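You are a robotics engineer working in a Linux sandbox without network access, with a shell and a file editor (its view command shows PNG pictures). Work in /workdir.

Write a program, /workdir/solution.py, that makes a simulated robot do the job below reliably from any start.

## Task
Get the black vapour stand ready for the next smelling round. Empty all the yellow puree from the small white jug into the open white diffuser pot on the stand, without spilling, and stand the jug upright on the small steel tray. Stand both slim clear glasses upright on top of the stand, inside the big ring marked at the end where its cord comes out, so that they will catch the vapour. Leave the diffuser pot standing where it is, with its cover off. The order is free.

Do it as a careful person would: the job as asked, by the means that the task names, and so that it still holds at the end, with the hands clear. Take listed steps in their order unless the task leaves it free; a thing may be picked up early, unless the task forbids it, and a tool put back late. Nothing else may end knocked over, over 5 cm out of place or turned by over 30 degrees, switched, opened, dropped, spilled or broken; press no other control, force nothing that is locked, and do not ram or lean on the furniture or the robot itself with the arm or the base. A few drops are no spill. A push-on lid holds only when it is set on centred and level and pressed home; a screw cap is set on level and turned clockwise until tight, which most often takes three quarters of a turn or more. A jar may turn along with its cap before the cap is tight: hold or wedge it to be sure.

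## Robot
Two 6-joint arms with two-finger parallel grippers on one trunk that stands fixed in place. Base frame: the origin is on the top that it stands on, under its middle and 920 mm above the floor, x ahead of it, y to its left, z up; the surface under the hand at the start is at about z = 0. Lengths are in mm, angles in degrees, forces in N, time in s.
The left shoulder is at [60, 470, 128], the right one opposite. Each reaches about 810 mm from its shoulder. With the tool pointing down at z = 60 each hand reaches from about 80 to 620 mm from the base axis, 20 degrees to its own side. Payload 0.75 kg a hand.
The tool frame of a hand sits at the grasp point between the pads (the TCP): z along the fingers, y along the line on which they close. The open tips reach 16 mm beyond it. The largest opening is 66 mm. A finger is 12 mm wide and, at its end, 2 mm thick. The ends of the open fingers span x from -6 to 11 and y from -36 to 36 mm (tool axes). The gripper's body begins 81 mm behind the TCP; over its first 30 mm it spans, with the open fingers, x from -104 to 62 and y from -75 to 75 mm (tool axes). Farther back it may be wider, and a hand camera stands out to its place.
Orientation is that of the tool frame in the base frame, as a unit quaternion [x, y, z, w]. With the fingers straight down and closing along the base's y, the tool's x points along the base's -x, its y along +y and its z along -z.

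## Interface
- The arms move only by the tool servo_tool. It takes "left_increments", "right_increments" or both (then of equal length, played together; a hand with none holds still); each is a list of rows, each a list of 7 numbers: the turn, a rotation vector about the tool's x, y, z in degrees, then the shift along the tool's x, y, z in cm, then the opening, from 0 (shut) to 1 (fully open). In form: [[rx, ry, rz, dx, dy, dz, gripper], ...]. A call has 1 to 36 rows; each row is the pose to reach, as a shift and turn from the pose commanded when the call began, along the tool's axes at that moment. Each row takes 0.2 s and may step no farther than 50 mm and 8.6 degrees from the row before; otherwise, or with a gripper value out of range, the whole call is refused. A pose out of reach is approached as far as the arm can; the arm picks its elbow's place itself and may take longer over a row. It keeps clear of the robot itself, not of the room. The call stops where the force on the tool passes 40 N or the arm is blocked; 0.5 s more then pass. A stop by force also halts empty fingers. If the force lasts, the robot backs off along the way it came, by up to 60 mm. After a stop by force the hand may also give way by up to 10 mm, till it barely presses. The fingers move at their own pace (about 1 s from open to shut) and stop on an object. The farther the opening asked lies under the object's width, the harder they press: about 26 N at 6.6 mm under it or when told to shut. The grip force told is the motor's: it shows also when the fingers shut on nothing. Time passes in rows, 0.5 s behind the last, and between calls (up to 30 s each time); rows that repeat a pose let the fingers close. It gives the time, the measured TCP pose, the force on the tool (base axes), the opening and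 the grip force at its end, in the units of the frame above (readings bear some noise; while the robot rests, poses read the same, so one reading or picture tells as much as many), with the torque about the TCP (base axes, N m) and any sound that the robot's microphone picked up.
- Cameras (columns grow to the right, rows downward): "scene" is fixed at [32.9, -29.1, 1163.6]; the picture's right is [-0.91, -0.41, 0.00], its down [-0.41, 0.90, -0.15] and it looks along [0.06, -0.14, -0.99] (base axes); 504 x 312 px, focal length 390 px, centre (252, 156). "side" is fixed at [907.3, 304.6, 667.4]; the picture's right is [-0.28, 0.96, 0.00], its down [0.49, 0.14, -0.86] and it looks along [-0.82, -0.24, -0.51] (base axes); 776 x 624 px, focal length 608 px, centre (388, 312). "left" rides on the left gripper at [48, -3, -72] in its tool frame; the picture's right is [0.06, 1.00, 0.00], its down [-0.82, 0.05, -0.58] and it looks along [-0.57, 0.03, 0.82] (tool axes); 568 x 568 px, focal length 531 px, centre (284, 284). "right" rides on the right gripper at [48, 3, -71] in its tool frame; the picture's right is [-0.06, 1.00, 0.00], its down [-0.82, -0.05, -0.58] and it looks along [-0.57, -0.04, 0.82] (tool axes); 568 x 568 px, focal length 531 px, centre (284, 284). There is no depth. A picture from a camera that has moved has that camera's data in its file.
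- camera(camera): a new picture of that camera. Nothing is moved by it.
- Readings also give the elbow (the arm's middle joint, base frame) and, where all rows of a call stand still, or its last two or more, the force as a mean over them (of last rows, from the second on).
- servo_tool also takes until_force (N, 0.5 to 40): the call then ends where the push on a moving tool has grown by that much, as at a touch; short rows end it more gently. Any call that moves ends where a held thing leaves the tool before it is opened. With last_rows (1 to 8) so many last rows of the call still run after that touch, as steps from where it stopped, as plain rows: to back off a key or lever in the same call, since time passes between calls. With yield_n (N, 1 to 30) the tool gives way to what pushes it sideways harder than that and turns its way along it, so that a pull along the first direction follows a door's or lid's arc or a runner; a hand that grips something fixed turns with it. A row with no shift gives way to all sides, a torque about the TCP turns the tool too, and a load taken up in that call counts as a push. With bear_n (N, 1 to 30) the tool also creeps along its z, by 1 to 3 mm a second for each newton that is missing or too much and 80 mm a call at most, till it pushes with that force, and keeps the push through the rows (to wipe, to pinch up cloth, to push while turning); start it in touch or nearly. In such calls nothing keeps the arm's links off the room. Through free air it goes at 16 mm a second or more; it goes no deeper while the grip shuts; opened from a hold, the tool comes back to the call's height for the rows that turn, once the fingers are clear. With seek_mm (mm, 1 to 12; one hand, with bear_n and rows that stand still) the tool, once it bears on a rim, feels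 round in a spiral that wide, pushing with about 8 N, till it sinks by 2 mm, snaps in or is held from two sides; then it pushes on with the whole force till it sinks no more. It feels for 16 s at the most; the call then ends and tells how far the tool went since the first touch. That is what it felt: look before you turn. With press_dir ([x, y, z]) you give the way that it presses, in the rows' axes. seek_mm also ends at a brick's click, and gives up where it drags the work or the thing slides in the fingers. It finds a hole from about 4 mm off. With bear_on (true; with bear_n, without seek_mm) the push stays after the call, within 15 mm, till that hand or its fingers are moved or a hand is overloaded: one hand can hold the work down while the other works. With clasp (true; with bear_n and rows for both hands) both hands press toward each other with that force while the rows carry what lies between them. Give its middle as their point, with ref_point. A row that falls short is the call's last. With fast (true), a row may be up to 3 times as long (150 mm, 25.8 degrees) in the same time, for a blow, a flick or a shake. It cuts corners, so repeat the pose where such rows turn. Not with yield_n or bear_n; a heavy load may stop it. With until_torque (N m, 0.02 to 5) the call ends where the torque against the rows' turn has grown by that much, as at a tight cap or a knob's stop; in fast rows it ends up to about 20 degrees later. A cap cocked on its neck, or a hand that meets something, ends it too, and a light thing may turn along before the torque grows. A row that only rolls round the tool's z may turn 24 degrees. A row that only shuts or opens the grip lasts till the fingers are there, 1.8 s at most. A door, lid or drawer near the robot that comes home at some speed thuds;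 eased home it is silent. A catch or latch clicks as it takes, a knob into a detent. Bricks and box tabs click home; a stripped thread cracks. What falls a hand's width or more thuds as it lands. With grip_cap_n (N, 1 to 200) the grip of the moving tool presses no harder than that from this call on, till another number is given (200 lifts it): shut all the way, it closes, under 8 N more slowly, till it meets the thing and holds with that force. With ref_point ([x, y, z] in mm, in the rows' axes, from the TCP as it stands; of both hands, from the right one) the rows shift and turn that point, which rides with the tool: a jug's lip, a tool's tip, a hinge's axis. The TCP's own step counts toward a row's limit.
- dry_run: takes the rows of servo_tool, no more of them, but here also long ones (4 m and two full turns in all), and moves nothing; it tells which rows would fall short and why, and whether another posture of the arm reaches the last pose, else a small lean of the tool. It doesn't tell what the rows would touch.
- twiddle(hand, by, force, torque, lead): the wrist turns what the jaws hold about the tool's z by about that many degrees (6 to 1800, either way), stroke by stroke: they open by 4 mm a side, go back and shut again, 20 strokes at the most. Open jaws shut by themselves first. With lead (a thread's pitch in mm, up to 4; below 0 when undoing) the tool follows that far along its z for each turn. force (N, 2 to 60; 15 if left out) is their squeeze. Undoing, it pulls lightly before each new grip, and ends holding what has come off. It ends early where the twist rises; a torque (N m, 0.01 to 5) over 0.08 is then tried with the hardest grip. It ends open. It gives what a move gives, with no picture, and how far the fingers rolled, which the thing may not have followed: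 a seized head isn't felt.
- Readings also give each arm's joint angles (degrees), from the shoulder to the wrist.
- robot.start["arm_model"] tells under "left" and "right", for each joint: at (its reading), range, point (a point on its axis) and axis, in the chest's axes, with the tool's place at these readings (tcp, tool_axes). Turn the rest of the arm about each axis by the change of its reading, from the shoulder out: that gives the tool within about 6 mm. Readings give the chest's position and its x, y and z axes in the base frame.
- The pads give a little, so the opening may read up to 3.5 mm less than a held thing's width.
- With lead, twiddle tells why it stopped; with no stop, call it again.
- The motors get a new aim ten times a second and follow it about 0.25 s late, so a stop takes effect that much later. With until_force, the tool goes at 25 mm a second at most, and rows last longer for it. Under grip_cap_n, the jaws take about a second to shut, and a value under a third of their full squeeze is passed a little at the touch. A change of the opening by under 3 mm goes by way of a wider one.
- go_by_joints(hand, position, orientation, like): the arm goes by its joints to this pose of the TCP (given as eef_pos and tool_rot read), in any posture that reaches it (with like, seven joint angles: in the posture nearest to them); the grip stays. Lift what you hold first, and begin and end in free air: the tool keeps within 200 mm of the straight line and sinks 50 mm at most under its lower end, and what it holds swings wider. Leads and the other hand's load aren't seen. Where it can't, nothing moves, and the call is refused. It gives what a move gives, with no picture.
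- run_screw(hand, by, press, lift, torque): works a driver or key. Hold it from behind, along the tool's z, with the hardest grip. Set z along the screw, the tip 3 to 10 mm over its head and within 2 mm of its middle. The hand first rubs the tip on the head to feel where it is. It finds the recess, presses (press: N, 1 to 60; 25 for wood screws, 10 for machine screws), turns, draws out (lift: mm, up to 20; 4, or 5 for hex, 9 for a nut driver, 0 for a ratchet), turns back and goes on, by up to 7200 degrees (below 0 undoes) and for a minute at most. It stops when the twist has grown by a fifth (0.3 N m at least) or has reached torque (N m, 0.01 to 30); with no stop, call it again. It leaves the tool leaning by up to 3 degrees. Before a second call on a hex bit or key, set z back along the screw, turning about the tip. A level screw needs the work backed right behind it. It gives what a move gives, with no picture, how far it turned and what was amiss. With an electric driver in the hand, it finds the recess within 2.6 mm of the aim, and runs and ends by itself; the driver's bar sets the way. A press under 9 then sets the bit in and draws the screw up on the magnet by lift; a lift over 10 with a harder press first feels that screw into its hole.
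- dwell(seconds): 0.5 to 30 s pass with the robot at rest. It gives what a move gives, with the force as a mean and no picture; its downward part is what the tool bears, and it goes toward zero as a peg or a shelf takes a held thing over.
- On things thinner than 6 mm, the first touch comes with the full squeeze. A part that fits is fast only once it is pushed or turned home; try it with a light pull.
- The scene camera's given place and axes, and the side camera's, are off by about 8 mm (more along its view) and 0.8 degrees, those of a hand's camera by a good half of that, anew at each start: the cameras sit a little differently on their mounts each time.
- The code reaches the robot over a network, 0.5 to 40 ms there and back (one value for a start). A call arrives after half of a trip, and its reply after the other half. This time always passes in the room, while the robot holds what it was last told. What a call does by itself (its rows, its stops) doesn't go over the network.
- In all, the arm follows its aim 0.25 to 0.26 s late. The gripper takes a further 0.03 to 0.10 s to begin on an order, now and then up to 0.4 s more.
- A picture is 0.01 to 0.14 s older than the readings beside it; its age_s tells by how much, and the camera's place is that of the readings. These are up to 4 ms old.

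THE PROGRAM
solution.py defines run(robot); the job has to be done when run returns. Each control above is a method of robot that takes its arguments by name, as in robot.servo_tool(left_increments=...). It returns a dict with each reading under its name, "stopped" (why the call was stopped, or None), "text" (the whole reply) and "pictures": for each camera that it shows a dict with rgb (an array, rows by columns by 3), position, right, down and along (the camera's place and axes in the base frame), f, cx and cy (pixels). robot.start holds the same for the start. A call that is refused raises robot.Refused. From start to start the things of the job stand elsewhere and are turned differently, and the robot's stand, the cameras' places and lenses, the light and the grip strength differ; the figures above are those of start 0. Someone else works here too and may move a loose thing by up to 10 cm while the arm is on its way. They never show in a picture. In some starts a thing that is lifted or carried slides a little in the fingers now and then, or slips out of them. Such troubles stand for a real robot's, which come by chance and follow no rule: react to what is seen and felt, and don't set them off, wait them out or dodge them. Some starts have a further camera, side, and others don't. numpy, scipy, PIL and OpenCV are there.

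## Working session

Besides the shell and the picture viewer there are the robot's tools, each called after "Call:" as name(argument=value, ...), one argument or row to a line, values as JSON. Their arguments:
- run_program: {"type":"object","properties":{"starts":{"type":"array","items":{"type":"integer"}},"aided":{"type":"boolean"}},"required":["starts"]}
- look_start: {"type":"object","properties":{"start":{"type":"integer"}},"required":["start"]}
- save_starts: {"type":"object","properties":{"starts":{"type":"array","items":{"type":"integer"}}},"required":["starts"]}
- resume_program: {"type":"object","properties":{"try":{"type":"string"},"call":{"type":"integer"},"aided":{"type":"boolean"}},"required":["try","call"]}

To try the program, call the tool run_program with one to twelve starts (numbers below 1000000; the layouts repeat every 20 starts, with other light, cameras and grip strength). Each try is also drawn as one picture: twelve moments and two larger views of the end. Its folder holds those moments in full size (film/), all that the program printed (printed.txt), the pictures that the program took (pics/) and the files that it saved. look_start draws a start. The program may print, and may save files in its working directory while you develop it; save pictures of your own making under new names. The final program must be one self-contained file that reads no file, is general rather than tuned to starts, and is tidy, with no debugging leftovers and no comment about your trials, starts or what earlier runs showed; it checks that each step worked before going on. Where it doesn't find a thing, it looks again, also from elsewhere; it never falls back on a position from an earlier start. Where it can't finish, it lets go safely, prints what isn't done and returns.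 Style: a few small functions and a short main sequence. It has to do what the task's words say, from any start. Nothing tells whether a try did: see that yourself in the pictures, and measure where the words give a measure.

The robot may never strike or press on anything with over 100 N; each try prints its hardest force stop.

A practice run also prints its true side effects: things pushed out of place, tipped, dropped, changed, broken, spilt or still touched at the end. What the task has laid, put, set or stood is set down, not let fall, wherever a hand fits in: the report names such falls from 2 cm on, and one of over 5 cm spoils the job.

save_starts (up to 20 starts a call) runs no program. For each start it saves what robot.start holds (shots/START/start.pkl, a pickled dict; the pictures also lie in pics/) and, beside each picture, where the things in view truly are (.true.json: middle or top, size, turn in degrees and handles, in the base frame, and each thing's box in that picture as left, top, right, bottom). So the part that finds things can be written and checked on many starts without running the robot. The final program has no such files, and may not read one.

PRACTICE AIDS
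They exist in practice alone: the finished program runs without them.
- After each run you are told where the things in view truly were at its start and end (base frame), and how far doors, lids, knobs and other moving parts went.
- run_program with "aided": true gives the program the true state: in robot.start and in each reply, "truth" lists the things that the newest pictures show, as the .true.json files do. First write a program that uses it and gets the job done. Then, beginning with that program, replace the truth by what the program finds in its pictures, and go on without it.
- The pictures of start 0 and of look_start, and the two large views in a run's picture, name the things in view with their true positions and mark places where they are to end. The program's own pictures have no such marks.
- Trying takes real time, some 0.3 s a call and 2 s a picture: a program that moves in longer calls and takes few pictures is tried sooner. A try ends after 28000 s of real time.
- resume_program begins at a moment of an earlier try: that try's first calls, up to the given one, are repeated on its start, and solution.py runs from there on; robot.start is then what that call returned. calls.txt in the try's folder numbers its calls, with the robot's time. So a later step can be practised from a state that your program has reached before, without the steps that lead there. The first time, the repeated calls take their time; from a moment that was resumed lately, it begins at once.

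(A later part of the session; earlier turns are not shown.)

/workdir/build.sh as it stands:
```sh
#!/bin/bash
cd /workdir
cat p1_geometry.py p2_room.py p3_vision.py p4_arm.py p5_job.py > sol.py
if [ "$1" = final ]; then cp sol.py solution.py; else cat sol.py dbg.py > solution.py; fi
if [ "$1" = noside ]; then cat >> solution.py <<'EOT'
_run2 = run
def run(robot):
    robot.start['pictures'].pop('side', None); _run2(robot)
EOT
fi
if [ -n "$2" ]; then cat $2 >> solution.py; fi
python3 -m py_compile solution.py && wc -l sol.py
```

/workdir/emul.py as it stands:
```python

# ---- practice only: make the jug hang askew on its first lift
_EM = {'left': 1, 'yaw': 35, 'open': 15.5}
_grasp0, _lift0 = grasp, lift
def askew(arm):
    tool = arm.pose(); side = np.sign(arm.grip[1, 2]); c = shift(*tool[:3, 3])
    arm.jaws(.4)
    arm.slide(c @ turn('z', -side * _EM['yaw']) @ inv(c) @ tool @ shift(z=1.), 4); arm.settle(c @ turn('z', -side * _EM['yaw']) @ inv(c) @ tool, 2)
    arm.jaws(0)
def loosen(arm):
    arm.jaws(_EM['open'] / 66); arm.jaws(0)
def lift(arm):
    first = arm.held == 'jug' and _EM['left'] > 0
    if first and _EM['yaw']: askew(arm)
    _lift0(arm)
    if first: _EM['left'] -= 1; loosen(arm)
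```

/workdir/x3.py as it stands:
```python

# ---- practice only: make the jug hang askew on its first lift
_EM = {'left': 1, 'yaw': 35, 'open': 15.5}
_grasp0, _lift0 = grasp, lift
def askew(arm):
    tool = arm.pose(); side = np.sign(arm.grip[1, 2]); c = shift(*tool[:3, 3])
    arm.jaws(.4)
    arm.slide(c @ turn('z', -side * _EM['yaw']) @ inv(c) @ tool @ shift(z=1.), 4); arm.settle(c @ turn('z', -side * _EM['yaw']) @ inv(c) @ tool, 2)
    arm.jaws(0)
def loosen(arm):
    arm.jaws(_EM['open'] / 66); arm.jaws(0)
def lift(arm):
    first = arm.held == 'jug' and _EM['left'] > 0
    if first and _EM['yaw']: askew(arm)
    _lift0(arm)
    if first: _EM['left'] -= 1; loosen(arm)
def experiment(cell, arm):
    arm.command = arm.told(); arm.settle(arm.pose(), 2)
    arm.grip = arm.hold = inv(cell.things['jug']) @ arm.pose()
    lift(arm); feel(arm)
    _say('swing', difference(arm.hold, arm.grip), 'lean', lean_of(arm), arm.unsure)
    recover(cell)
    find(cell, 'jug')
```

```bash
cd /workdir && cat p1_geometry.py p2_room.py dbg.py mkres2.py; cat brief.sh lg.sh endv.py
```

```text
"""Empty the jug into the diffuser pot, stand it on the tray, and stand both glasses in the ring at the cord's end.

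Poses are 4 x 4 matrices in the base frame, in mm and degrees; a thing's frame has its origin under its middle.
"""
from itertools import product

import cv2
import numpy as np
from numpy.linalg import inv, norm
from scipy.sparse.csgraph import dijkstra
from scipy.spatial.transform import Rotation


class Trouble(Exception):
    """A step did not go as it should."""


# ---------------------------------------------------------------- poses and kinematics

SHOULDER = {'right': np.array([60., -470, 128]), 'left': np.array([60., 470, 128])}
MIRROR = {'right': 1, 'left': -1}
UPPER_ARM, FOREARM, HAND = np.array([60., 0, 300]), 300., 199.8
LOWEST, HIGHEST = np.array([-175., -104, 19, -175, -105, -175]), np.array([175., 70, 178, 175, 126, 175])
PARKED = np.array([0., -19, 91, 0, 109, 0])


def shift(x=0., y=0., z=0.):
    x, y, z = np.broadcast_arrays(x, y, z)
    pose = np.tile(np.eye(4), x.shape + (1, 1))
    pose[..., :3, 3] = np.stack([x, y, z], -1)
    return pose


def turn(axis, degrees):
    angle, (i, j) = np.radians(degrees), {'x': (1, 2), 'y': (2, 0), 'z': (0, 1)}[axis]
    pose = np.tile(np.eye(4), np.shape(angle) + (1, 1))
    pose[..., i, i] = pose[..., j, j] = np.cos(angle)
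    pose[..., j, i], pose[..., i, j] = np.sin(angle), -np.sin(angle)
    return pose


def nudge(x):
    """The pose for a shift and a rotation vector."""
    pose = shift(*np.moveaxis(x[..., :3], -1, 0))
    pose[..., :3, :3] = Rotation.from_rotvec(x[..., 3:].reshape(-1, 3), True).as_matrix().reshape(x.shape[:-1] + (3, 3))
    return pose


def difference(a, b):
    """The nudge that leads from pose a to pose b, in the axes of a."""
    step = inv(a) @ b
    return np.concatenate([step[..., :3, 3], Rotation.from_matrix(step[..., :3, :3]).as_rotvec(True)], -1)


def line(a, b, mm=12.):
    step = difference(a, b)
    count = int(max(norm(step[:3]) / mm, norm(step[3:]) / 5)) + 1
    return a @ nudge(np.outer(np.arange(1, count + 1) / count, step))


def aim(azimuth, pitch):
    """The tool pointing toward azimuth and down by pitch, its fingers closing level."""
    return turn('z', azimuth) @ turn('y', 90. + pitch)


def apply(pose, points):
    return points @ np.swapaxes(pose[..., :3, :3], -1, -2) + pose[..., None, :3, 3]


def apart(a, b):
    return norm(a[..., :3, 3] - b[..., :3, 3], axis=-1)


def heading(pose):
    return np.degrees(np.arctan2(pose[1, 0], pose[0, 0]))


def grid(*axes):
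    return np.stack(np.meshgrid(*axes, indexing='ij'), -1).reshape(-1, len(axes)).astype(float)


def around(pose, reach, step):
    """Points in a level disc about the pose."""
    steps = np.arange(-(reach // step), reach // step + 1) * step
    points = grid(steps, steps, [0])
    return points[norm(points, axis=1) <= reach] + pose[:3, 3]


def links(hand, q):
    """The poses of the forearm and the tool."""
    q = np.moveaxis(q, -1, 0)
    waist, twist, roll = (turn('z', MIRROR[hand] * q[k]) for k in (0, 3, 5))
    forearm = shift(*SHOULDER[hand]) @ waist @ turn('y', q[1]) @ shift(*UPPER_ARM) @ turn('y', q[2])
    return forearm, forearm @ shift(z=FOREARM) @ twist @ turn('y', q[4]) @ roll @ shift(z=HAND)


def forward(hand, q):
    return links(hand, q)[1]


def inverse(hand, tool, bend):
    """Joint angles for the tool pose, with the wrist bent to the side `bend`; nan where out of reach."""
    wrist = tool[..., :3, 3] - HAND * tool[..., :3, 2] - SHOULDER[hand]
    upper, far, kink = norm(UPPER_ARM), norm(wrist, axis=-1), np.arctan2(UPPER_ARM[0], UPPER_ARM[2])
    with np.errstate(invalid='ignore'):
        elbow = np.arccos((far ** 2 - upper ** 2 - FOREARM ** 2) / (2 * upper * FOREARM)) + kink
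        lean = np.arccos((far ** 2 + upper ** 2 - FOREARM ** 2) / (2 * upper * far))
    shoulder, waist = np.arccos(wrist[..., 2] / far) - lean - kink, np.arctan2(wrist[..., 1], wrist[..., 0])
    rest = turn('y', -np.degrees(shoulder + elbow)) @ turn('z', -np.degrees(waist)) @ tool
    twist = np.arctan2(bend * rest[..., 1, 2], bend * rest[..., 0, 2])
    roll = np.arctan2(bend * rest[..., 2, 1], -bend * rest[..., 2, 0])
    wrist_bend, mirror = bend * np.arccos(rest[..., 2, 2].clip(-1, 1)), MIRROR[hand]
    return np.degrees(np.stack([mirror * waist, shoulder, elbow, mirror * twist, wrist_bend, mirror * roll], -1))


# ---------------------------------------------------------------- free space

PLATE, TRAY_FLOOR, POT_RIM, RING = 75., 4., 153., shift(107., 0., 75.)
CLUTTER = 115.  # nothing that stands on the table is taller

# Upright rounded boxes in a thing's frame: x, y, half length, half width, rounding, height.
SOLIDS = {
    'robot': [(0, 0, 0, 0, 52, 48), (0, 0, 0, 0, 36, 110)] + [solid for y in (-470, 470) for solid in (
        (60, y, 0, 0, 68, 150), (60, y, 0, 0, 108, 22), (-70, y, 55, 40, 0, 65))],
    'stand': [(0, 0, 216, 110, 0, PLATE), (0, -112, 110, 0, 12, 45)] + [
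        (x, y, 0, 0, 8, 88) for x in (-204, 12, 204) for y in (-99, 99)] + [
        (0, 1235, 2000, 1000, 0, CLUTTER), (-1450, 0, 1000, 2000, 0, CLUTTER), (1610, 0, 1000, 2000, 0, CLUTTER),
        (-200, 200, 30, 20, 50, CLUTTER)],
    'pot': [(0, 0, 0, 0, 37, 78), (0, 0, 0, 0, 42, 9)],
    'tray': [(0, 0, 58, 53, 12, 14)],
    'jug': [(0, 0, 0, 0, 39, 100), (-55, 0, 15, 0, 7, 94)],
    'glass': [(0, 0, 0, 0, 20, 98)],
}
POLE = [((0, 0, 90), (-150, 0, 570), 21), ((-110, -40, 670), (-110, 40, 670), 75)]
FEET = [((89, y, 21), (-116, y, -4), 117) for y in (-470, 470)]  # the robot keeps its hands this far off the arms' feet
# Balls that fill a carried thing: x, y, z, radius.
BALLS = {'jug': np.array([(0, 0, 37, 39), (0, 0, 72, 33), (28, 0, 88, 13), (-52, 0, 55, 28)], float),
         'glass': np.array([(0, 0, 20, 20), (0, 0, 48, 19), (0, 0, 80, 18)], float)}


def kind_of(name):
    return name.split()[-1]


def hand_balls(gap):
    balls = [(-80, 0, -108, 33), (-45, 0, -115, 20), (48, 0, -77, 16), (0, 0, -130, 36), (0, 0, -165, 38), (0, 0, -200, 38)]
    for side in (-1, 1):
        balls += [(3, side * (gap / 2 + 2), 9, 8), (2, side * (gap / 2 + 5), -10, 13)]
        for x in (-1, 1):
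            balls += [(10 * x, side * (gap / 2 + 10), -33, 14), (14 * x, side * (gap / 2 + 13), -58, 17),
                      (12 * x, side * 60, -92, 25), (12 * x, side * 20, -92, 25)]
    return np.array(balls, float)


def to_rod(points, a, b, radius):
    a, ab = np.asarray(a, float)[..., None, :], np.subtract(b, a)[..., None, :]
    along = (((points - a) * ab).sum(-1) / (ab * ab).sum(-1)).clip(0, 1)
    return norm(points - a - along[..., None] * ab, axis=-1) - radius


def to_things(points, things, rods=POLE):
    """The distance of points from the given things and rods."""
    distance = np.min([to_rod(points, *rod) for rod in rods], 0)
    for name, pose in things.items():
        x, y, z = np.moveaxis(apply(inv(pose), points), -1, 0)
        for x0, y0, length, width, rounding, height in SOLIDS[kind_of(name)]:
            dx, dy = np.abs(x - x0) - length, np.abs(y - y0) - width
            side = np.hypot(dx.clip(0), dy.clip(0)) + np.minimum(np.maximum(dx, dy), 0) - rounding
            outside = np.hypot(side.clip(0), np.maximum(z - height, -z - 20).clip(0))
            distance = np.minimum(distance, outside + np.minimum(np.maximum(side, z - height), 0))
    return distance


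def clearance(hand, q, things, rods, gap, load, floor=0., sag=0.):
    """The least room, in mm, that the arm and its load's balls have in each posture; a joint's end counts as a wall."""
    slack = 3 * (np.nan_to_num(np.minimum(q - LOWEST, HIGHEST - q).min(-1), nan=-99) - 3)
    usable, bare = slack > 0, hand_balls(gap)
    (forearm, tool), balls = links(hand, q[usable]), np.vstack([bare, load])
    points = np.concatenate([apply(tool, balls[:, :3]), apply(forearm, np.outer(np.arange(5) * 60, (0, 0, 1)))], 1)
    room = np.minimum(to_things(points - (0, 0, sag), things, rods), points[..., 2] - floor) - np.r_[balls[:, 3], [35] * 5]
    front, elbow = np.flatnonzero(balls[:, 2] > -120), forearm[:, :3, 3]
    own = np.minimum(to_rod(points[:, front], SHOULDER[hand], elbow, 27),
                     to_rod(points[:, front], elbow, elbow + 230 * forearm[:, :3, 2], 17)) - balls[front, 3]
    feet = to_things(points[:, :len(bare)], {}, FEET) - bare[:, 3]
    slack[usable] = np.min([slack[usable], room.min(1), 1.5 * own.min(1), feet.min(1)], 0)
    return slack


def between(a, b, degrees):
    count = int(np.abs(b - a).max() / degrees) + 1
    return a + np.outer(np.arange(1, count + 1) / count, b - a)


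def route(hand, start, goal, room, margin, random):
    """Postures that lead from start to goal with room all the way, from a lazily checked road map."""
    ends, mix = np.array([start, goal]), random.random((600, 1))
    near_ends = room(ends) - 2

    def free(q):
        return room(q) > np.minimum(margin, (near_ends + np.abs(q[:, None] - ends).max(2)).min(1))

    if free(between(start, goal, 2)).all():
        return ends
    tools = forward(hand, ends)
    level = turn('z', random.normal(0, 50, 600)) @ tools[random.integers(2, size=600)]
    level[:, :3, 3] = tools[0, :3, 3] + mix * (tools[1] - tools[0])[:3, 3] + random.normal((0, 0, 80), 110, (600, 3))
    nodes = random.permutation(np.vstack([inverse(hand, level, 1), inverse(hand, level, -1),
                                          start + mix * (goal - start) + random.normal(0, 25, (600, 6))]))
    nodes = np.vstack([ends, nodes[free(nodes) & (np.abs(nodes[:, 4]) > 12)][:160]])
    cost, checked = norm((nodes[:, None] - nodes) * (2, 2, 2, 1, 1, .6), axis=2) ** 1.3, set()
    for _ in range(500):
        before, path = dijkstra(cost, indices=1, return_predecessors=True)[1], [0]
        while path[-1] > 1 or path == [0]:
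            path.append(before[path[-1]])
        if path[-1] < 0:
            break
        for a, b in set(zip(path, path[1:])) - checked:
            if free(between(nodes[a], nodes[b], 2)).all():
                checked.add((a, b))
            else:
                cost[a, b] = cost[b, a] = 0
        if checked.issuperset(zip(path, path[1:])):
            return nodes[path]
    raise Trouble(f'no free way for the {hand} arm')




# ================= development tracing (not part of the final program)
import time as _time, pickle as _pickle, functools as _ft, traceback as _tb, os as _os
np.set_printoptions(precision=1, suppress=True, linewidth=220)
_S = {'cell': None, 'views': [], 'depth': 0, 't0': _time.time(), 'truth': {}, 'n': 0}
def _say(*a): print('%5.0f %4.0f #%d' % (_S['cell'].reading['time'] if _S['cell'] else 0, _time.time() - _S['t0'], _S['n']), ' ' * _S['depth'], *a)
def _p(T): return '(%.1f %.1f %.1f y%.0f t%.1f)' % (*T[:3, 3], np.degrees(np.arctan2(T[1, 0], T[0, 0])), np.degrees(np.arccos(min(1, T[2, 2]))))
def _f(a):
    if isinstance(a, np.ndarray): return _p(a) if a.shape == (4, 4) else str(a) if a.size <= 12 else 'arr%d' % len(a)
    if isinstance(a, Arm): return a.hand
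    if isinstance(a, View): return '%s@%d' % (a.camera, a.number)
    if isinstance(a, (list, tuple)): return '[' + ' '.join(_f(x) for x in a[:3]) + ']'
    if isinstance(a, (float, np.floating)): return '%.2f' % a
    if isinstance(a, dict): return ' '.join('%s=%s' % (k, _f(v)) for k, v in a.items())
    return '' if isinstance(a, Cell) else str(a)
def _trace(owner, name, enter=False, after=None, quiet_inside=False):
    get = (lambda: owner[name]) if isinstance(owner, dict) else (lambda: getattr(owner, name))
    try: f = get()
    except (KeyError, AttributeError): return
    @_ft.wraps(f)
    def g(*a, **k):
        if _S.get('quiet'): return f(*a, **k)
        if enter: _say('>', name, *map(_f, a))
        _S['depth'] += enter; _S['quiet'] = quiet_inside
        try: r = f(*a, **k)
        except Trouble as e:
            if enter: _say('!', name, e)
            raise
        finally: _S['depth'] -= enter; _S['quiet'] = False
        if after: _say(name, after(r, *a))
        elif not enter: _say(name, *map(_f, a), '->', _f(r))
        return r
    owner.__setitem__(name, g) if isinstance(owner, dict) else setattr(owner, name, g)
_G = globals()
for _n in 'take_bearings find seek glance grasp lift set_down let_go turn_jug take_jug pour serve_jug serve_glass put sight move_glass'.split(): _trace(_G, _n, True)
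_trace(_G, 'search', quiet_inside=True); _trace(_G, 'refine'); _trace(_G, 'calibrate', quiet_inside=True, after=lambda r, *a: _f(r[0]) + ' ' + _f(r[1]))
_trace(Arm, 'go_along', after=lambda r, a, q: 'travel %s %d %s at %s' % (a.hand, len(q), q[-1], a.pose()[:3, 3]))
_trace(Arm, 'settle', after=lambda r, a, p, *x: 'err %s bias %s' % (difference(a.pose(), p), a.bias))
_trace(Arm, 'jaws', after=lambda r, a, o: 'w %s f %s' % (a.read('grip_width'), a.read('grasp_force')))
_trace(Arm, 'slide', after=lambda r, a, p, *x: 'to %s err %s F %s w %s' % (p[:3, 3], a.pose()[:3, 3] - p[:3, 3], a.read('wrist_force'), a.read('grip_width')))
_trace(_G, 'is_full', after=lambda r, *a: str(r))
_trace(_G, 'feel', after=lambda r, a: 'grip %s thing %s' % (difference(np.eye(4), a.grip)[:3], _p(a.pose() @ inv(a.grip))))
def _truth(r):
    for t in r.get('truth') or []:
        if t['name'] in ('milk jug', 'aroma glass', 'mist diffuser', 'catch tray'):
            key = (t['name'], tuple(t.get('centre', t.get('top'))), t.get('yaw'), t.get('tilt'))
            if key not in _S['truth']:
                _S['truth'][key] = 1; _say('   TRUTH', *key)
                for a in _S['cell'].arms:
                    if a.held == 'jug' and t['name'] == 'milk jug': _say('   INHAND', apply(inv(a.pose()), np.array([t['handles'][0], t['centre']])).ravel(), 'told', apply(inv(a.told()), np.array(t['handles']))[0], 'w', a.read('grip_width'))
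_init, _call, _view = Cell.__init__, Cell.call, Cell.view
def _i(self, robot):
    _init(self, robot); _S['cell'] = self
    camera = robot.camera
    class R:
        def __getattr__(s, n): return getattr(robot, n)
        def camera(s, **k): r = camera(**k); _S['n'] += 1; _truth(r); return r
    self.robot = R()
def _c(self, control, **k):
    try: r = _call(self, control, **k); _S['n'] += 1
    except Trouble as e: _say('TEXT', e, k.get('like'), [a.motors() for a in self.arms]); raise
    if r: _say('STOPPED', r, '|', self.reading['left_wrist_force'], self.reading['right_wrist_force'])
    for l in self.reading['text'].split('\n'):
        if any(w in l.lower() for w in ('sound', 'hear', 'thud', 'short')): _say('TEXT', l[:200])
    return r
def _v(self, camera, motors=None):
    v = _view(self, camera, motors); v.number = len(_S['views'])
    _S['views'].append(dict(camera=camera, motors=motors, told=v.told, pose=v.pose, f=v.f, centre=v.centre, jpg=cv2.imencode('.png', v.rgb[..., ::-1])[1], things=dict(self.things),
                            held=[(a.held, a.grip, a.pose()) for a in self.arms if a.held]))
    return v
Cell.__init__, Cell.call, Cell.view = _i, _c, _v
_run = run
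def run(robot):
    try: _run(robot)
    except Exception: print(_tb.format_exc()[-900:])
    _say('END', _f(_S['cell'].things)); print('=' * 2600)
    _pickle.dump(dict(views=_S['views'], errors=_S['cell'].errors, things=_S['cell'].things), open('log.pkl', 'wb'))
"""mkres2.py RUN_START codefile -> solution.py that resumes a final-build try just after the jug's lift"""
import sys, pickle, glob, numpy as np, os
from wide import *
from lay import layout
run, st = sys.argv[1].split('_'); d = f'runs/{int(run):03d}_start{st}'
R = pickle.load(open(d + '/rebuilt.pkl', 'rb')); S = list(sets(d)); grip = nominal(*S[0]); o = layout(int(st) % 20)
move = R['poses']['stand'] @ inv(o['stand'])
things = {'robot': np.eye(4), **R['poses'], 'tray': move @ o['tray'], 'first glass': move @ o['glass1'], 'second glass': move @ o['glass2']}
J = S[0][1] @ inv(grip); things['jug'] = shift(*J[:2, 3]) @ turn('z', heading(J))
calls = [l.split() for l in open(d + '/calls.txt')]
n = len(R['sets'][0]['files'])
k = next(i for i in range(3, len(calls)) if [c[3] for c in calls[i - 2:i + n + 1]] == ['servo_tool'] * 3 + ['camera'] * n)
def r(a): return 'np.array(%s)' % np.round(a, 6).tolist()
code = open('sol.py').read() + open('dbg.py').read()
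code += '''
def run(robot):
    pics = robot.start.get('pictures') or {}
    for c in %r: pics.setdefault(c, None)
    robot.start['pictures'] = pics
    cell = Cell(robot)
    cell.errors = {%s}
    cell.things = {%s}
    cell.margin, cell.overview = 25, [cell.view(c) for c in cell.fixed]
    arm = next(a for a in cell.arms if a.hand == %r)
    arm.held, arm.grip, arm.opening = 'jug', %s, 0.
    arm.hold = arm.grip
    arm.errand = 'jug', cell.things['jug'] @ arm.grip; cell.handled.add('jug')
    arm.command = shift(z=12.) @ arm.command; arm.bias[2] = 0
    try: experiment(cell, arm)
    except Exception: print(_tb.format_exc()[-900:])
    _say('END', _f(cell.things)); print('=' * 2600)
    _pickle.dump(dict(views=_S['views'], errors=cell.errors, things=cell.things, extra=_S.get('extra')), open('log.pkl', 'wb'))
''' % ([c for c in R['errors'] if c in ('scene', 'side')], ', '.join('%r: %s' % (k, r(e)) for k, e in R['errors'].items()),
       ', '.join('%r: %s' % (k, r(e)) for k, e in things.items()), R['sets'][0]['hand'], r(grip))
open('solution.py', 'w').write(code + open(sys.argv[2]).read())
print(d, 'resume at call', calls[k][0])
#!/bin/bash
# brief.sh RUN : troubles and events of all starts of a run
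for d in /workdir/runs/$(printf %03d $1)_start*; do echo "== $(basename $d)"; sed -E 's/ +/ /g' $d/printed.txt | grep -E "^(empty|stand|find|get|All|Not|Trace)|STOPPED|TEXT|> turn_jug|Error" | cut -c1-170 | uniq -c | head -${N:-14}; done
#!/bin/bash
# lg.sh RUN START [from-pattern] [to-pattern]
f=/workdir/runs/$(printf %03d $1)_start$2/printed.txt
sed -E 's/ +/ /g' $f | awk -v a="${3:-.}" -v b="${4:-NEVERMATCH}" '$0~a{p=1} p&&$0~b{exit} p' | grep -v -E "${X:-slide|settle|travel|> seek|> sight|> glance|jaws}|^\.$|====" | cut -c1-${W:-150} | head -${N:-120}
import sys,glob,cv2,numpy as np,os
rows=[]
for d in sorted(glob.glob('/workdir/runs/%03d_*'%int(sys.argv[1]))):
    fs=sorted([f for f in glob.glob(d+'/pics/*.png') if 'left' in f or 'right' in f],key=lambda f:int(os.path.basename(f).split('_')[0]))[-3:]
    ims=[cv2.resize((255*(cv2.imread(f)/255.)**.7).astype(np.uint8),(330,330),interpolation=cv2.INTER_AREA) for f in fs]
    cv2.putText(ims[0],d.split('_')[-1],(4,18),0,.6,(0,255,255),2); rows.append(np.vstack(ims))
cv2.imwrite('/workdir/v/end.png',np.hstack(rows))
```

```bash
cd /workdir && sed -i "s/'yaw': 35, 'open': 15.5/'yaw': 0, 'open': 15./" x3.py && ./build.sh debug && python3 mkres2.py 29_212 x3.py
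```

```text
1338 sol.py
runs/029_start212 resume at call 103
```

Call:
resume_program(
  try="029_start212",
  call=101,
  aided=true,
)

```text
start 212: the program ran to its end; ended at 182 s after 34 calls; force stops 0; side effects: none; picture: runs/040_start212/film.png
truly, at the start (base frame, mm): milk jug middle [99.0, -167.0, 50.0], turned 73.0 degrees; mist diffuser middle [244.0, 140.0, 114.0], turned -37.0 degrees; catch tray top [253.0, -181.0, 4.0], turned 176.0 degrees; aroma glass middle [67.0, 86.0, 49.0], turned -72.0 degrees; second vapour ring top [296.0, 123.0, 75.0], turned -90.0 degrees; aroma glass middle [137.0, 297.0, 49.0], turned 103.0 degrees; black photo camera middle [275.0, -468.0, 56.0], turned -165.0 degrees; diffuser cover middle [480.0, 430.0, 52.0], turned -90.0 degrees; black vapour stand middle [296.0, 230.0, 43.0], turned -90.0 degrees; water test tube middle [591.0, 459.0, 54.0], turned -92.0 degrees; pear juice test tube middle [592.0, 487.0, 54.0], turned -92.0 degrees; water test tube middle [590.0, 432.0, 54.0], turned -92.0 degrees; water test tube middle [606.0, -451.0, 54.0], turned -91.0 degrees; pencil middle [280.0, 725.0, 4.0], turned -2.0 degrees; water test tube middle [607.0, -424.0, 54.0], turned -91.0 degrees; black vapour stand cord middle [456.0, -386.0, -48.0]
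truly, at the end (base frame, mm): milk jug middle [19.0, -257.0, 50.0], turned 64.0 degrees; mist diffuser middle [244.0, 140.0, 114.0], turned -37.0 degrees; catch tray top [253.0, -181.0, 4.0], turned 176.0 degrees; aroma glass middle [67.0, 86.0, 49.0], turned -72.0 degrees; second vapour ring top [296.0, 123.0, 75.0], turned -90.0 degrees; aroma glass middle [137.0, 297.0, 49.0], turned 103.0 degrees; diffuser cover middle [480.0, 430.0, 52.0], turned -90.0 degrees; grinder catch tray middle [253.0, -181.0, 7.0], turned 176.0 degrees; black vapour stand middle [296.0, 230.0, 43.0], turned -90.0 degrees; water test tube middle [591.0, 459.0, 54.0], turned -92.0 degrees; water test tube middle [590.0, 432.0, 54.0], turned -92.0 degrees; pear juice test tube middle [592.0, 487.0, 54.0], turned -92.0 degrees; black photo camera middle [275.0, -468.0, 56.0], turned -165.0 degrees; pencil middle [280.0, 725.0, 4.0], turned -2.0 degrees; lime syrup test tube middle [614.0, 458.0, 54.0], turned -92.0 degrees; lime syrup test tube middle [613.0, 431.0, 54.0], turned -92.0 degrees
==========================================================================================================================================================================================================================================================================================================================================================================================================================================================================================================================================================================================================================================================================================================================================================================================================================================================================================================================================================================================================================================================================================================================================================================================================================================================================================================================================================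=========================================================================================================================================================================================================================================================================================================================================================================================================================================================================================================================================================================================================================================================================================================================================================================================================================================================================================================================================================================================================================================================================================================================================================================================================================================
```

```bash
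cd /workdir && X='^====' W=190 ./lg.sh 40 212
```

```text
 144 5 #1 TRUTH milk jug (100.0, -163.0, 50.0) 74.0 0
 144 5 #1 TRUTH mist diffuser (244.0, 140.0, 114.0) -37.0 0
 144 5 #1 TRUTH catch tray (253.0, -181.0, 4.0) 176.0 None
 144 5 #1 TRUTH aroma glass (67.0, 86.0, 49.0) -72.0 0
 144 5 #1 TRUTH aroma glass (137.0, 297.0, 49.0) 103.0 0
 144 6 #2 settle err [ 0. 0. 0. -0. -0. 0.] bias [0. 0. 0. 0. 0. 0.]
 144 6 #2 > lift right
 145 9 #3 slide to [ 109.8 -115.2 90.7] err [ -1.6 -4.4 -16.3] F [0.4, 0.4, -12.7] w 9.4
 148 12 #4 slide to [ 109.8 -115.2 225.7] err [ 1.4 -3.4 -18.9] F [-0.6, 0.8, -11.4] w 9.3
 149 19 #5 jaws w 15.8 f 4.1
 151 26 #6 jaws w 9.0 f 33.2
 151 27 #7 TRUTH milk jug (94.0, -159.0, 180.0) 70.0 28
 151 27 #7 INHAND [-5.3 -0.9 3.7 24.9 42.3 18.9] told [1.6 2. 8.4] w 9.0
 151 33 #9 feel grip [-69.7 3. 59.7] thing (108.5 -163.0 128.8 y-111 t27.2)
 151 33 #9 swing [ 4.7 5.9 -6.5 -18.3 -16.6 16. ] lean [ 0. 0. 0. 15.2 23.8 0. ] False
 151 33 #9 > put right arr397 arr397
 154 40 #10 go_along travel right 2 [ 50.4 -10.5 130.9 65.2 102.4 -109.6] at [ 43.6 -212.2 225. ]
 154 41 #11 TRUTH milk jug (16.0, -255.0, 209.0) 62.0 9
 154 41 #11 INHAND [-5.6 -0.3 4. 25.3 43. 19. ] told [2.5 2. 7.2] w 9.0
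 154 46 #13 feel grip [-69.9 5.8 59.9] thing (15.0 -267.5 156.8 y-117 t9.0)
 154 46 #13 > set_down right (12.1 -269.2 4.7 y-120 t8.5) 24.48
 158 51 #14 slide to [ 43.7 -215.9 121.1] err [ 0. 0.3 -0.3] F [1.9, 2.2, 3.9] w 9.0
 160 54 #15 slide to [ 43.7 -215.9 109.1] err [ 1. 1. -1.1] F [2.1, 1.7, 4.2] w 9.0
 162 56 #16 slide to [ 43.7 -215.9 97.1] err [ 0.6 -0.4 -1.1] F [1.7, 2.3, 3.6] w 9.0
 163 58 #17 slide to [ 43.7 -215.9 87.2] err [ 0.7 -0.8 -0.8] F [2.1, 2.2, 3.0] w 9.0
 164 60 #18 slide to [ 43.7 -215.9 83.2] err [ 0.5 -0.5 -1.6] F [3.0, 1.2, 3.1] w 9.0
 165 61 #19 slide to [ 43.7 -215.9 79.2] err [ 0.5 -0.7 -0.8] F [2.0, -0.3, 4.4] w 9.0
 166 63 #20 slide to [ 43.7 -215.9 75.2] err [-0.9 0.1 -0.6] F [3.1, 0.5, 3.9] w 9.0
 166 64 #21 slide to [ 43.7 -215.9 71.2] err [-1.1 0.1 0.3] F [0.4, -0.7, 5.8] w 9.0
 168 65 #22 slide to [ 43.7 -215.9 67.2] err [-1. 0.3 1.2] F [-1.7, -1.4, 7.7] w 8.9
 168 67 #23 slide to [ 43.7 -215.9 63.2] err [-0.8 1. 1.8] F [2.5, 1.7, 9.6] w 8.9
 169 69 #24 slide to [ 43.7 -215.9 59.2] err [-0.6 2. 1.5] F [0.6, -0.4, 11.2] w 9.5
 170 70 #25 slide to [ 43.7 -215.9 55.2] err [-0.7 2.9 4.2] F [-1.1, 0.2, 18.7] w 9.1
 171 71 #26 slide to [ 52.4 -211.3 59.9] err [-6.2 -1.9 -0.4] F [-11.5, -7.6, 9.4] w 9.1
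 171 71 #26 > let_go right
 173 73 #27 jaws w 33.5 f 0.0
 175 76 #28 slide to [ 120.6 -236.1 77.9] err [-3.6 -2.4 -3.6] F [-6.9, -4.1, -0.9] w 33.5
 177 79 #29 slide to [ 120.6 -236.1 200. ] err [ 0.5 -0.9 -10.2] F [-1.3, -0.3, -8.9] w 33.5
 178 80 #30 slide to [ 120.6 -236.1 200. ] err [ 1.4 0.6 -2.4] F [-0.6, 1.0, -9.0] w 33.5
 178 80 #30 settle err [-2.1 1.7 0.6 0.3 0.5 -0.6] bias [-0.3 0.6 7.1 1.1 -0.8 -0. ]
 180 82 #31 jaws w 66.0 f 0.1
 180 82 #31 > find jug
 180 82 #31 > seek jug [jug] arr11797
 182 85 #33 go_along travel right 2 [ 109.5 -33.9 117.1 -8.5 84.4 -145.6] at [ 13.6 -250.5 242.7]
 182 86 #34 TRUTH milk jug (19.0, -257.0, 50.0) 64.0 0
 182 87 #34 search [right@8] jug arr552 -> [[0.66 (9.6 -273.9 0.0 y-116 t0.0)] [0.23 (-29.3 -333.0 0.0 y-150 t0.0)] [0.21 (-41.2 -304.3 0.0 y-120 t0.0)]]
 182 87 #34 END robot=(0.0 0.0 0.0 y0 t0.0) pot=(243.8 139.6 75.0 y0 t0.0) stand=(295.3 229.6 0.0 y-90 t0.0) tray=(251.5 -181.3 0.0 y176 t0.0) first glass=(66.1 86.0 0.0 y-0 t0.0) second gla
```

View /workdir/runs/040_start212/film.png

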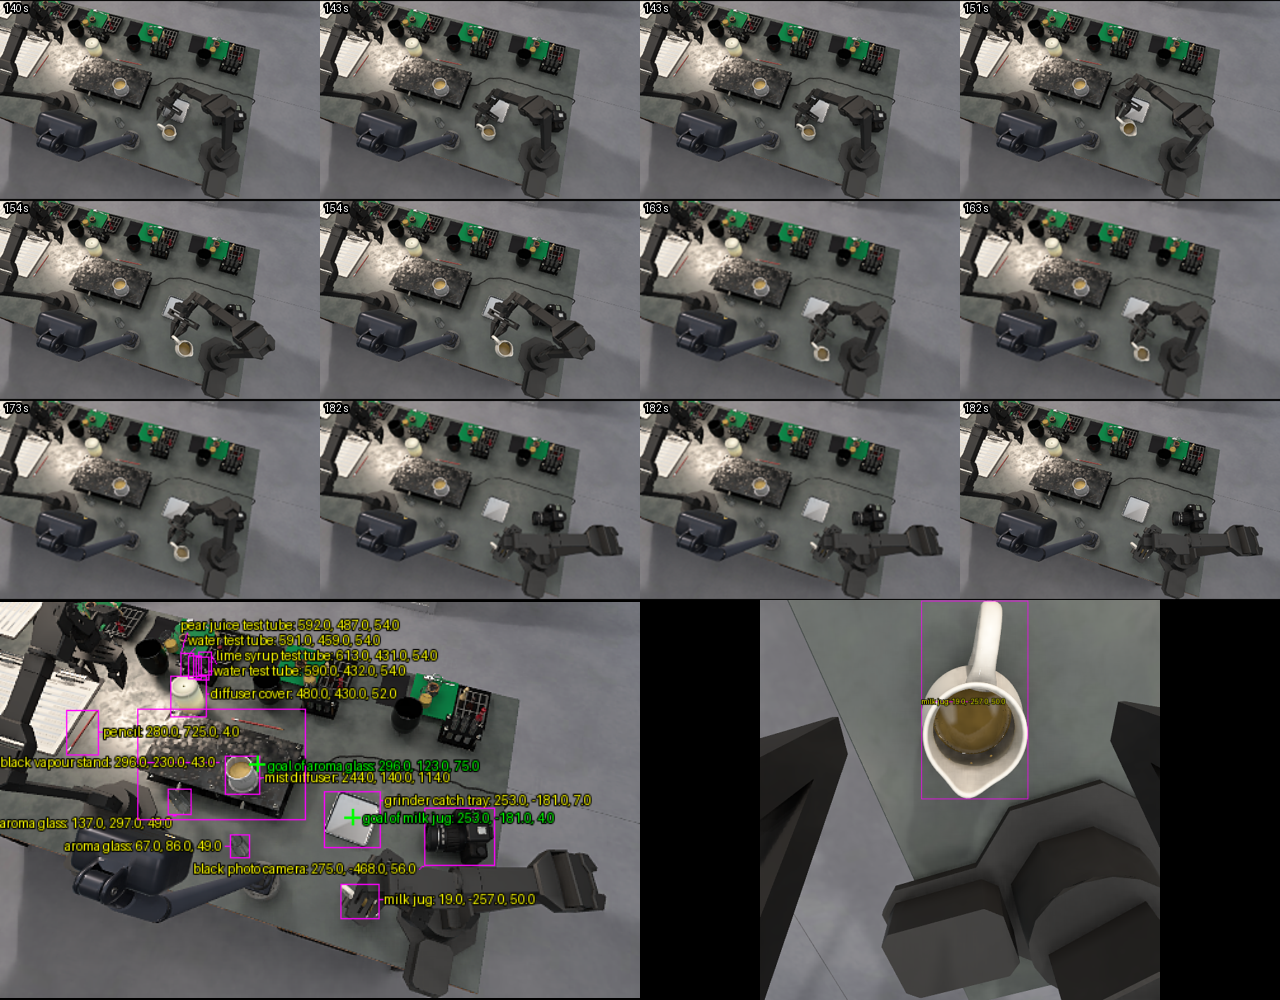

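```bash
cd /workdir && sed -i "s/'yaw': 35, 'open': 15.5/'yaw': 0, 'open': 14.5/" emul.py && ./build.sh debug emul.py && nproc && (time timeout 560 python3 fake.py "range(20)" 2>&1 | tail -40)
```

```text
1338 sol.py
2
0 | r jug p90 c71 | r jug p16 c25 put r234 t0 | r fir p90 c20 put r48 t0 | l sec p60 c43 put r56 t0 calls 99 5s
1 | r jug p16 c25 put r373 t0 | l fir p90 c24 put r48 t0 | l sec p75 c55 put r56 t0 calls 87 5s
2 | r jug p22 c33 put r261 t0 | l fir p90 c29 put r48 t0 | l sec p90 c55 put r56 t0 calls 75 3s
3 | r jug p90 c71 | r jug p16 c25 put r281 t0 | l fir p90 c23 put r48 t0 | l sec p90 c55 put r48 t0 calls 90 6s
4 | r jug p16 c23 put r236 t0 | l fir p90 c8 put r48 t0 | l sec p90 c36 put r48 t0 calls 77 9s
5 | r jug p22 c33 put r303 t0 | l fir p90 c29 put r48 t0 | l sec p90 c22 put r48 t0 calls 77 4s
6 | r jug p28 c16 put r246 t0 | r fir p60 c20 put r63 t0 | l sec p90 c24 put r63 t0 calls 81 4s
7 | l jug p90 c35 | l jug p16 c20 put r300 t0 | l fir p90 c44 put r48 t0 | l sec p90 c24 put r30 t0 calls 106 6s
8 | r jug p90 c71 | r jug p22 c33 put r258 t0 | l fir p90 c36 put r48 t0 | l sec p90 c55 put r48 t0 calls 93 5s
9 | r jug p90 c54 | r jug p16 c25 put r289 t0 | r fir p75 c23 put r48 t0 | l sec p90 c23 put r63 t0 calls 89 5s
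10 | r jug p90 c62 | r jug p16 c25 put r246 t0 | l fir p90 c20 put r63 t0 | l sec p90 c46 put r71 t0 calls 93 5s
11 | r jug p16 c25 put r262 t0 | l fir p90 c21 put r48 t0 | l sec p75 c16 put r48 t0 calls 79 5s
12 | r jug p28 c26 put r315 t0 | l fir p90 c23 put r48 t0 | l sec p90 c21 put r48 t0 calls 74 4s
13 | r jug p90 c30 | r jug p22 c25 put r348 t0 | r fir p90 c30 put r48 t0 | r sec p90 c20 put r48 t0 calls 96 5s
14 | r jug p16 c25 put r269 t0 | l fir p90 c22 put r48 t0 | l sec p90 c52 put r63 t0 calls 80 3s
15 | r jug p16 c25 put r272 t0 | l fir p90 c17 put r48 t0 | l sec p75 c42 put r48 t0 calls 75 5s
16 | r jug p22 c25 put r246 t0 | l fir p90 c23 put r48 t0 | l sec p90 c28 put r48 t0 calls 77 4s
17 | r jug p28 c37 put r210 t0 | l fir p90 c23 put r48 t0 | l sec p90 c22 put r63 t0 calls 74 4s
18 | r jug p22 c33 put r343 t0 | l fir p90 c29 put r48 t0 | l sec p90 c55 put r63 t0 calls 73 3s
19 | r jug p16 c25 put r295 t0 | r fir p90 c28 put r63 t0 | l sec p90 c26 put r48 t0 calls 90 5s
real	1m37.163s
user	1m35.785s
sys	0m1.463s
```

```bash
cd /workdir && ./build.sh debug emul.py && tail -16 solution.py
```

```text
1338 sol.py

# ---- practice only: make the jug hang askew on its first lift
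_EM = {'left': 1, 'yaw': 0, 'open': 14.5}
_grasp0, _lift0 = grasp, lift
def askew(arm):
    tool = arm.pose(); side = np.sign(arm.grip[1, 2]); c = shift(*tool[:3, 3])
    arm.jaws(.4)
    arm.slide(c @ turn('z', -side * _EM['yaw']) @ inv(c) @ tool @ shift(z=1.), 4); arm.settle(c @ turn('z', -side * _EM['yaw']) @ inv(c) @ tool, 2)
    arm.jaws(0)
def loosen(arm):
    arm.jaws(_EM['open'] / 66); arm.jaws(0)
def lift(arm):
    first = arm.held == 'jug' and _EM['left'] > 0
    if first and _EM['yaw']: askew(arm)
    _lift0(arm)
    if first: _EM['left'] -= 1; loosen(arm)
```

Call:
run_program(
  starts=[1,5,7,14],
  aided=true,
)

```text
start 1: the program ran to its end; ended at 442 s after 358 calls; force stops 0; side effects: none; picture: runs/041_start1/film.png
truly, at the start (base frame, mm): milk jug middle [-6.0, -165.0, 50.0], turned -90.0 degrees; mist diffuser middle [259.0, -14.0, 114.0], turned -148.0 degrees; catch tray top [209.0, -333.0, 4.0], turned 2.0 degrees; aroma glass middle [73.0, 90.0, 49.0], turned -7.0 degrees; second vapour ring top [296.0, 23.0, 75.0], turned -90.0 degrees; aroma glass middle [59.0, 186.0, 49.0], turned -73.0 degrees; diffuser cover middle [480.0, 330.0, 52.0], turned -90.0 degrees; pencil middle [280.0, 625.0, 4.0], turned -2.0 degrees; black tasting cup middle [585.0, 506.0, 50.0], turned -90.0 degrees; grinder catch tray middle [209.0, -333.0, 7.0], turned 2.0 degrees; pear juice test tube middle [592.0, 387.0, 54.0], turned -92.0 degrees; water test tube middle [591.0, 359.0, 54.0], turned -92.0 degrees; water test tube middle [590.0, 332.0, 54.0], turned -92.0 degrees; cherry juice test tube middle [615.0, 386.0, 54.0], turned -92.0 degrees; lime syrup test tube middle [614.0, 358.0, 54.0], turned -92.0 degrees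; lime syrup test tube middle [613.0, 331.0, 54.0], turned -92.0 degrees
truly, at the end (base frame, mm): milk jug middle [208.0, -318.0, 54.0], turned 91.0 degrees; mist diffuser middle [259.0, -14.0, 114.0], turned -148.0 degrees; catch tray top [209.0, -333.0, 4.0], turned 2.0 degrees; aroma glass middle [294.0, 72.0, 124.0], turned 3.0 degrees; aroma glass middle [351.0, 33.0, 124.0], turned -2.0 degrees; black photo camera middle [275.0, -568.0, 56.0], turned -165.0 degrees; diffuser cover middle [480.0, 330.0, 52.0], turned -90.0 degrees; pencil middle [280.0, 625.0, 4.0], turned -2.0 degrees; grinder catch tray middle [209.0, -333.0, 7.0], turned 2.0 degrees; black tasting cup middle [585.0, 506.0, 50.0], turned -90.0 degrees; pear juice test tube middle [592.0, 387.0, 54.0], turned -92.0 degrees; black vapour stand cord middle [456.0, -486.0, -48.0]; water test tube middle [591.0, 359.0, 54.0], turned -92.0 degrees; pear juice test tube middle [607.0, -496.0, 54.0], turned -91.0 degrees; water test tube middle [607.0, -524.0, 54.0], turned -91.0 degrees; water test tube middle [590.0, 332.0, 54.0], turned -92.0 degrees
truly, parts that move: second mist switch turns from 0 (shut) to 50 (open) degrees: -0 at the start, -0 to -0 on the way, -0 at the end; first mist switch turns from 0 (shut) to 50 (open) degrees: -0 at the start, -0 to -0 on the way, -0 at the end
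================================================================================================================================================================================================================================================================================================================================================================================================================================================================================================================================================================================================================================================================================================================================================================================================================================================================================================================================================================================================================================================================================================================================================================================================================================================================================================================================================================================================================================================================================================================================================================================================================================================================================================================================================================================================================================================================================================================================================================================================================================================================================================================================================================================================================================================================================================================================================================================================================================================================================================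===================================================================================================

start 5: the program ran to its end; ended at 399 s after 317 calls; force stops 0; side effects: none; picture: runs/041_start5/film.png
truly, at the start (base frame, mm): milk jug middle [95.0, -235.0, 50.0], turned 134.0 degrees; mist diffuser middle [302.0, 153.0, 114.0], turned 146.0 degrees; catch tray top [261.0, -219.0, 4.0], turned 177.0 degrees; aroma glass middle [103.0, 28.0, 49.0], turned -72.0 degrees; second vapour ring top [296.0, 73.0, 75.0], turned -90.0 degrees; aroma glass middle [31.0, 112.0, 49.0], turned 115.0 degrees; black photo camera middle [275.0, -518.0, 56.0], turned -165.0 degrees; diffuser cover middle [480.0, 380.0, 52.0], turned -90.0 degrees; pencil middle [280.0, 675.0, 4.0], turned -2.0 degrees; pear juice test tube middle [592.0, 437.0, 54.0], turned -92.0 degrees; water test tube middle [591.0, 409.0, 54.0], turned -92.0 degrees; black vapour stand middle [296.0, 180.0, 43.0], turned -90.0 degrees; water test tube middle [590.0, 382.0, 54.0], turned -92.0 degrees; black vapour stand cord middle [456.0, -436.0, -48.0]; water test tube middle [607.0, -474.0, 54.0], turned -91.0 degrees; grinder catch tray middle [261.0, -219.0, 7.0], turned 177.0 degrees
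truly, at the end (base frame, mm): milk jug middle [253.0, -212.0, 54.0], turned 131.0 degrees; mist diffuser middle [302.0, 153.0, 114.0], turned 146.0 degrees; catch tray top [261.0, -219.0, 4.0], turned 177.0 degrees; aroma glass middle [339.0, 87.0, 124.0], turned -82.0 degrees; second vapour ring top [296.0, 73.0, 75.0], turned -90.0 degrees; aroma glass middle [267.0, 62.0, 124.0], turned 127.0 degrees; black photo camera middle [275.0, -518.0, 56.0], turned -165.0 degrees; diffuser cover middle [480.0, 380.0, 52.0], turned -90.0 degrees; pencil middle [280.0, 675.0, 4.0], turned -2.0 degrees; pear juice test tube middle [592.0, 437.0, 54.0], turned -92.0 degrees; water test tube middle [591.0, 409.0, 54.0], turned -92.0 degrees; water test tube middle [590.0, 382.0, 54.0], turned -92.0 degrees; black vapour stand cord middle [456.0, -436.0, -48.0]; black tasting cup middle [585.0, 556.0, 50.0], turned -90.0 degrees; water test tube middle [607.0, -474.0, 54.0], turned -91.0 degrees; water test tube middle [606.0, -501.0, 54.0], turned -91.0 degrees
truly, parts that move: second mist switch turns from 0 (shut) to 50 (open) degrees: -0 at the start, -0 to -0 on the way, -0 at the end; first mist switch turns from 0 (shut) to 50 (open) degrees: -0 at the start, -0 to -0 on the way, -0 at the end
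================================================================================================================================================================================================================================================================================================================================================================================================================================================================================================================================================================================================================================================================================================================================================================================================================================================================================================================================================================================================================================================================================================================================================================================================================================================================================================================================================================================================================================================================================================================================================================================================================================================================================================================================================================================================================================================================================================================================================================================================================================================================================================================================================================================================================================================================================================================================================================================================================================================================================================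===================================================================================================

start 7: the program ran to its end; ended at 516 s after 405 calls; force stops 0; side effects: none; picture: runs/041_start7/film.png
truly, at the start (base frame, mm): milk jug middle [43.0, 239.0, 50.0], turned -99.0 degrees; mist diffuser middle [-150.0, 129.0, 114.0], turned 121.0 degrees; catch tray top [-157.0, 366.0, 4.0], turned 169.0 degrees; aroma glass middle [10.0, 135.0, 49.0], turned 140.0 degrees; second vapour ring top [-196.0, 77.0, 75.0], turned 90.0 degrees; aroma glass middle [98.0, 70.0, 49.0], turned -67.0 degrees
truly, at the end (base frame, mm): milk jug middle [-159.0, 352.0, 54.0], turned -98.0 degrees; mist diffuser middle [-150.0, 129.0, 114.0], turned 121.0 degrees; catch tray top [-157.0, 366.0, 4.0], turned 169.0 degrees; aroma glass middle [-185.0, 52.0, 124.0], turned 130.0 degrees; second vapour ring top [-196.0, 77.0, 75.0], turned 90.0 degrees; aroma glass middle [-235.0, 104.0, 124.0], turned -96.0 degrees
truly, parts that move: second mist switch turns from 0 (shut) to 50 (open) degrees: -0 at the start, -0 to -0 on the way, -0 at the end; first mist switch turns from 0 (shut) to 50 (open) degrees: -0 at the start, -0 to -0 on the way, -0 at the end
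================================================================================================================================================================================================================================================================================================================================================================================================================================================================================================================================================================================================================================================================================================================================================================================================================================================================================================================================================================================================================================================================================================================================================================================================================================================================================================================================================================================================================================================================================================================================================================================================================================================================================================================================================================================================================================================================================================================================================================================================================================================================================================================================================================================================================================================================================================================================================================================================================================================================================================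===================================================================================================

start 14: the program ran to its end; ended at 405 s after 317 calls; force stops 0; side effects: none; picture: runs/041_start14/film.png
truly, at the start (base frame, mm): milk jug middle [23.0, -179.0, 50.0], turned -102.0 degrees; mist diffuser middle [285.0, -9.0, 114.0], turned -130.0 degrees; catch tray top [247.0, -232.0, 4.0], turned -176.0 degrees; aroma glass middle [15.0, 102.0, 49.0], turned 82.0 degrees; second vapour ring top [296.0, 23.0, 75.0], turned -90.0 degrees; aroma glass middle [55.0, 165.0, 49.0], turned 162.0 degrees; black photo camera middle [275.0, -568.0, 56.0], turned -165.0 degrees; diffuser cover middle [480.0, 330.0, 52.0], turned -90.0 degrees; pencil middle [280.0, 625.0, 4.0], turned -2.0 degrees; black tasting cup middle [585.0, 506.0, 50.0], turned -90.0 degrees; grinder catch tray middle [247.0, -232.0, 7.0], turned -176.0 degrees; black vapour stand cord middle [456.0, -486.0, -48.0]; pear juice test tube middle [592.0, 387.0, 54.0], turned -92.0 degrees; pear juice test tube middle [607.0, -496.0, 54.0], turned -91.0 degrees; water test tube middle [591.0, 359.0, 54.0], turned -92.0 degrees; water test tube middle [607.0, -524.0, 54.0], turned -91.0 degrees
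truly, at the end (base frame, mm): milk jug middle [240.0, -221.0, 54.0], turned 120.0 degrees; mist diffuser middle [285.0, -9.0, 114.0], turned -130.0 degrees; catch tray top [247.0, -232.0, 4.0], turned -176.0 degrees; aroma glass middle [355.0, 35.0, 124.0], turned 148.0 degrees; second vapour ring top [296.0, 23.0, 75.0], turned -90.0 degrees; aroma glass middle [293.0, 72.0, 124.0], turned 144.0 degrees; black photo camera middle [275.0, -568.0, 56.0], turned -165.0 degrees; diffuser cover middle [480.0, 330.0, 52.0], turned -90.0 degrees; pencil middle [280.0, 625.0, 4.0], turned -2.0 degrees; black tasting cup middle [585.0, 506.0, 50.0], turned -90.0 degrees; grinder catch tray middle [247.0, -232.0, 7.0], turned -176.0 degrees; black vapour stand cord middle [456.0, -486.0, -48.0]; pear juice test tube middle [592.0, 387.0, 54.0], turned -92.0 degrees; water test tube middle [591.0, 359.0, 54.0], turned -92.0 degrees; pear juice test tube middle [607.0, -496.0, 54.0], turned -91.0 degrees; water test tube middle [607.0, -524.0, 54.0], turned -91.0 degrees
truly, parts that move: second mist switch turns from 0 (shut) to 50 (open) degrees: -0 at the start, -0 to -0 on the way, -0 at the end; first mist switch turns from 0 (shut) to 50 (open) degrees: -0 at the start, -0 to -0 on the way, -0 at the end
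================================================================================================================================================================================================================================================================================================================================================================================================================================================================================================================================================================================================================================================================================================================================================================================================================================================================================================================================================================================================================================================================================================================================================================================================================================================================================================================================================================================================================================================================================================================================================================================================================================================================================================================================================================================================================================================================================================================================================================================================================================================================================================================================================================================================================================================================================================================================================================================================================================================================================================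===================================================================================================
```

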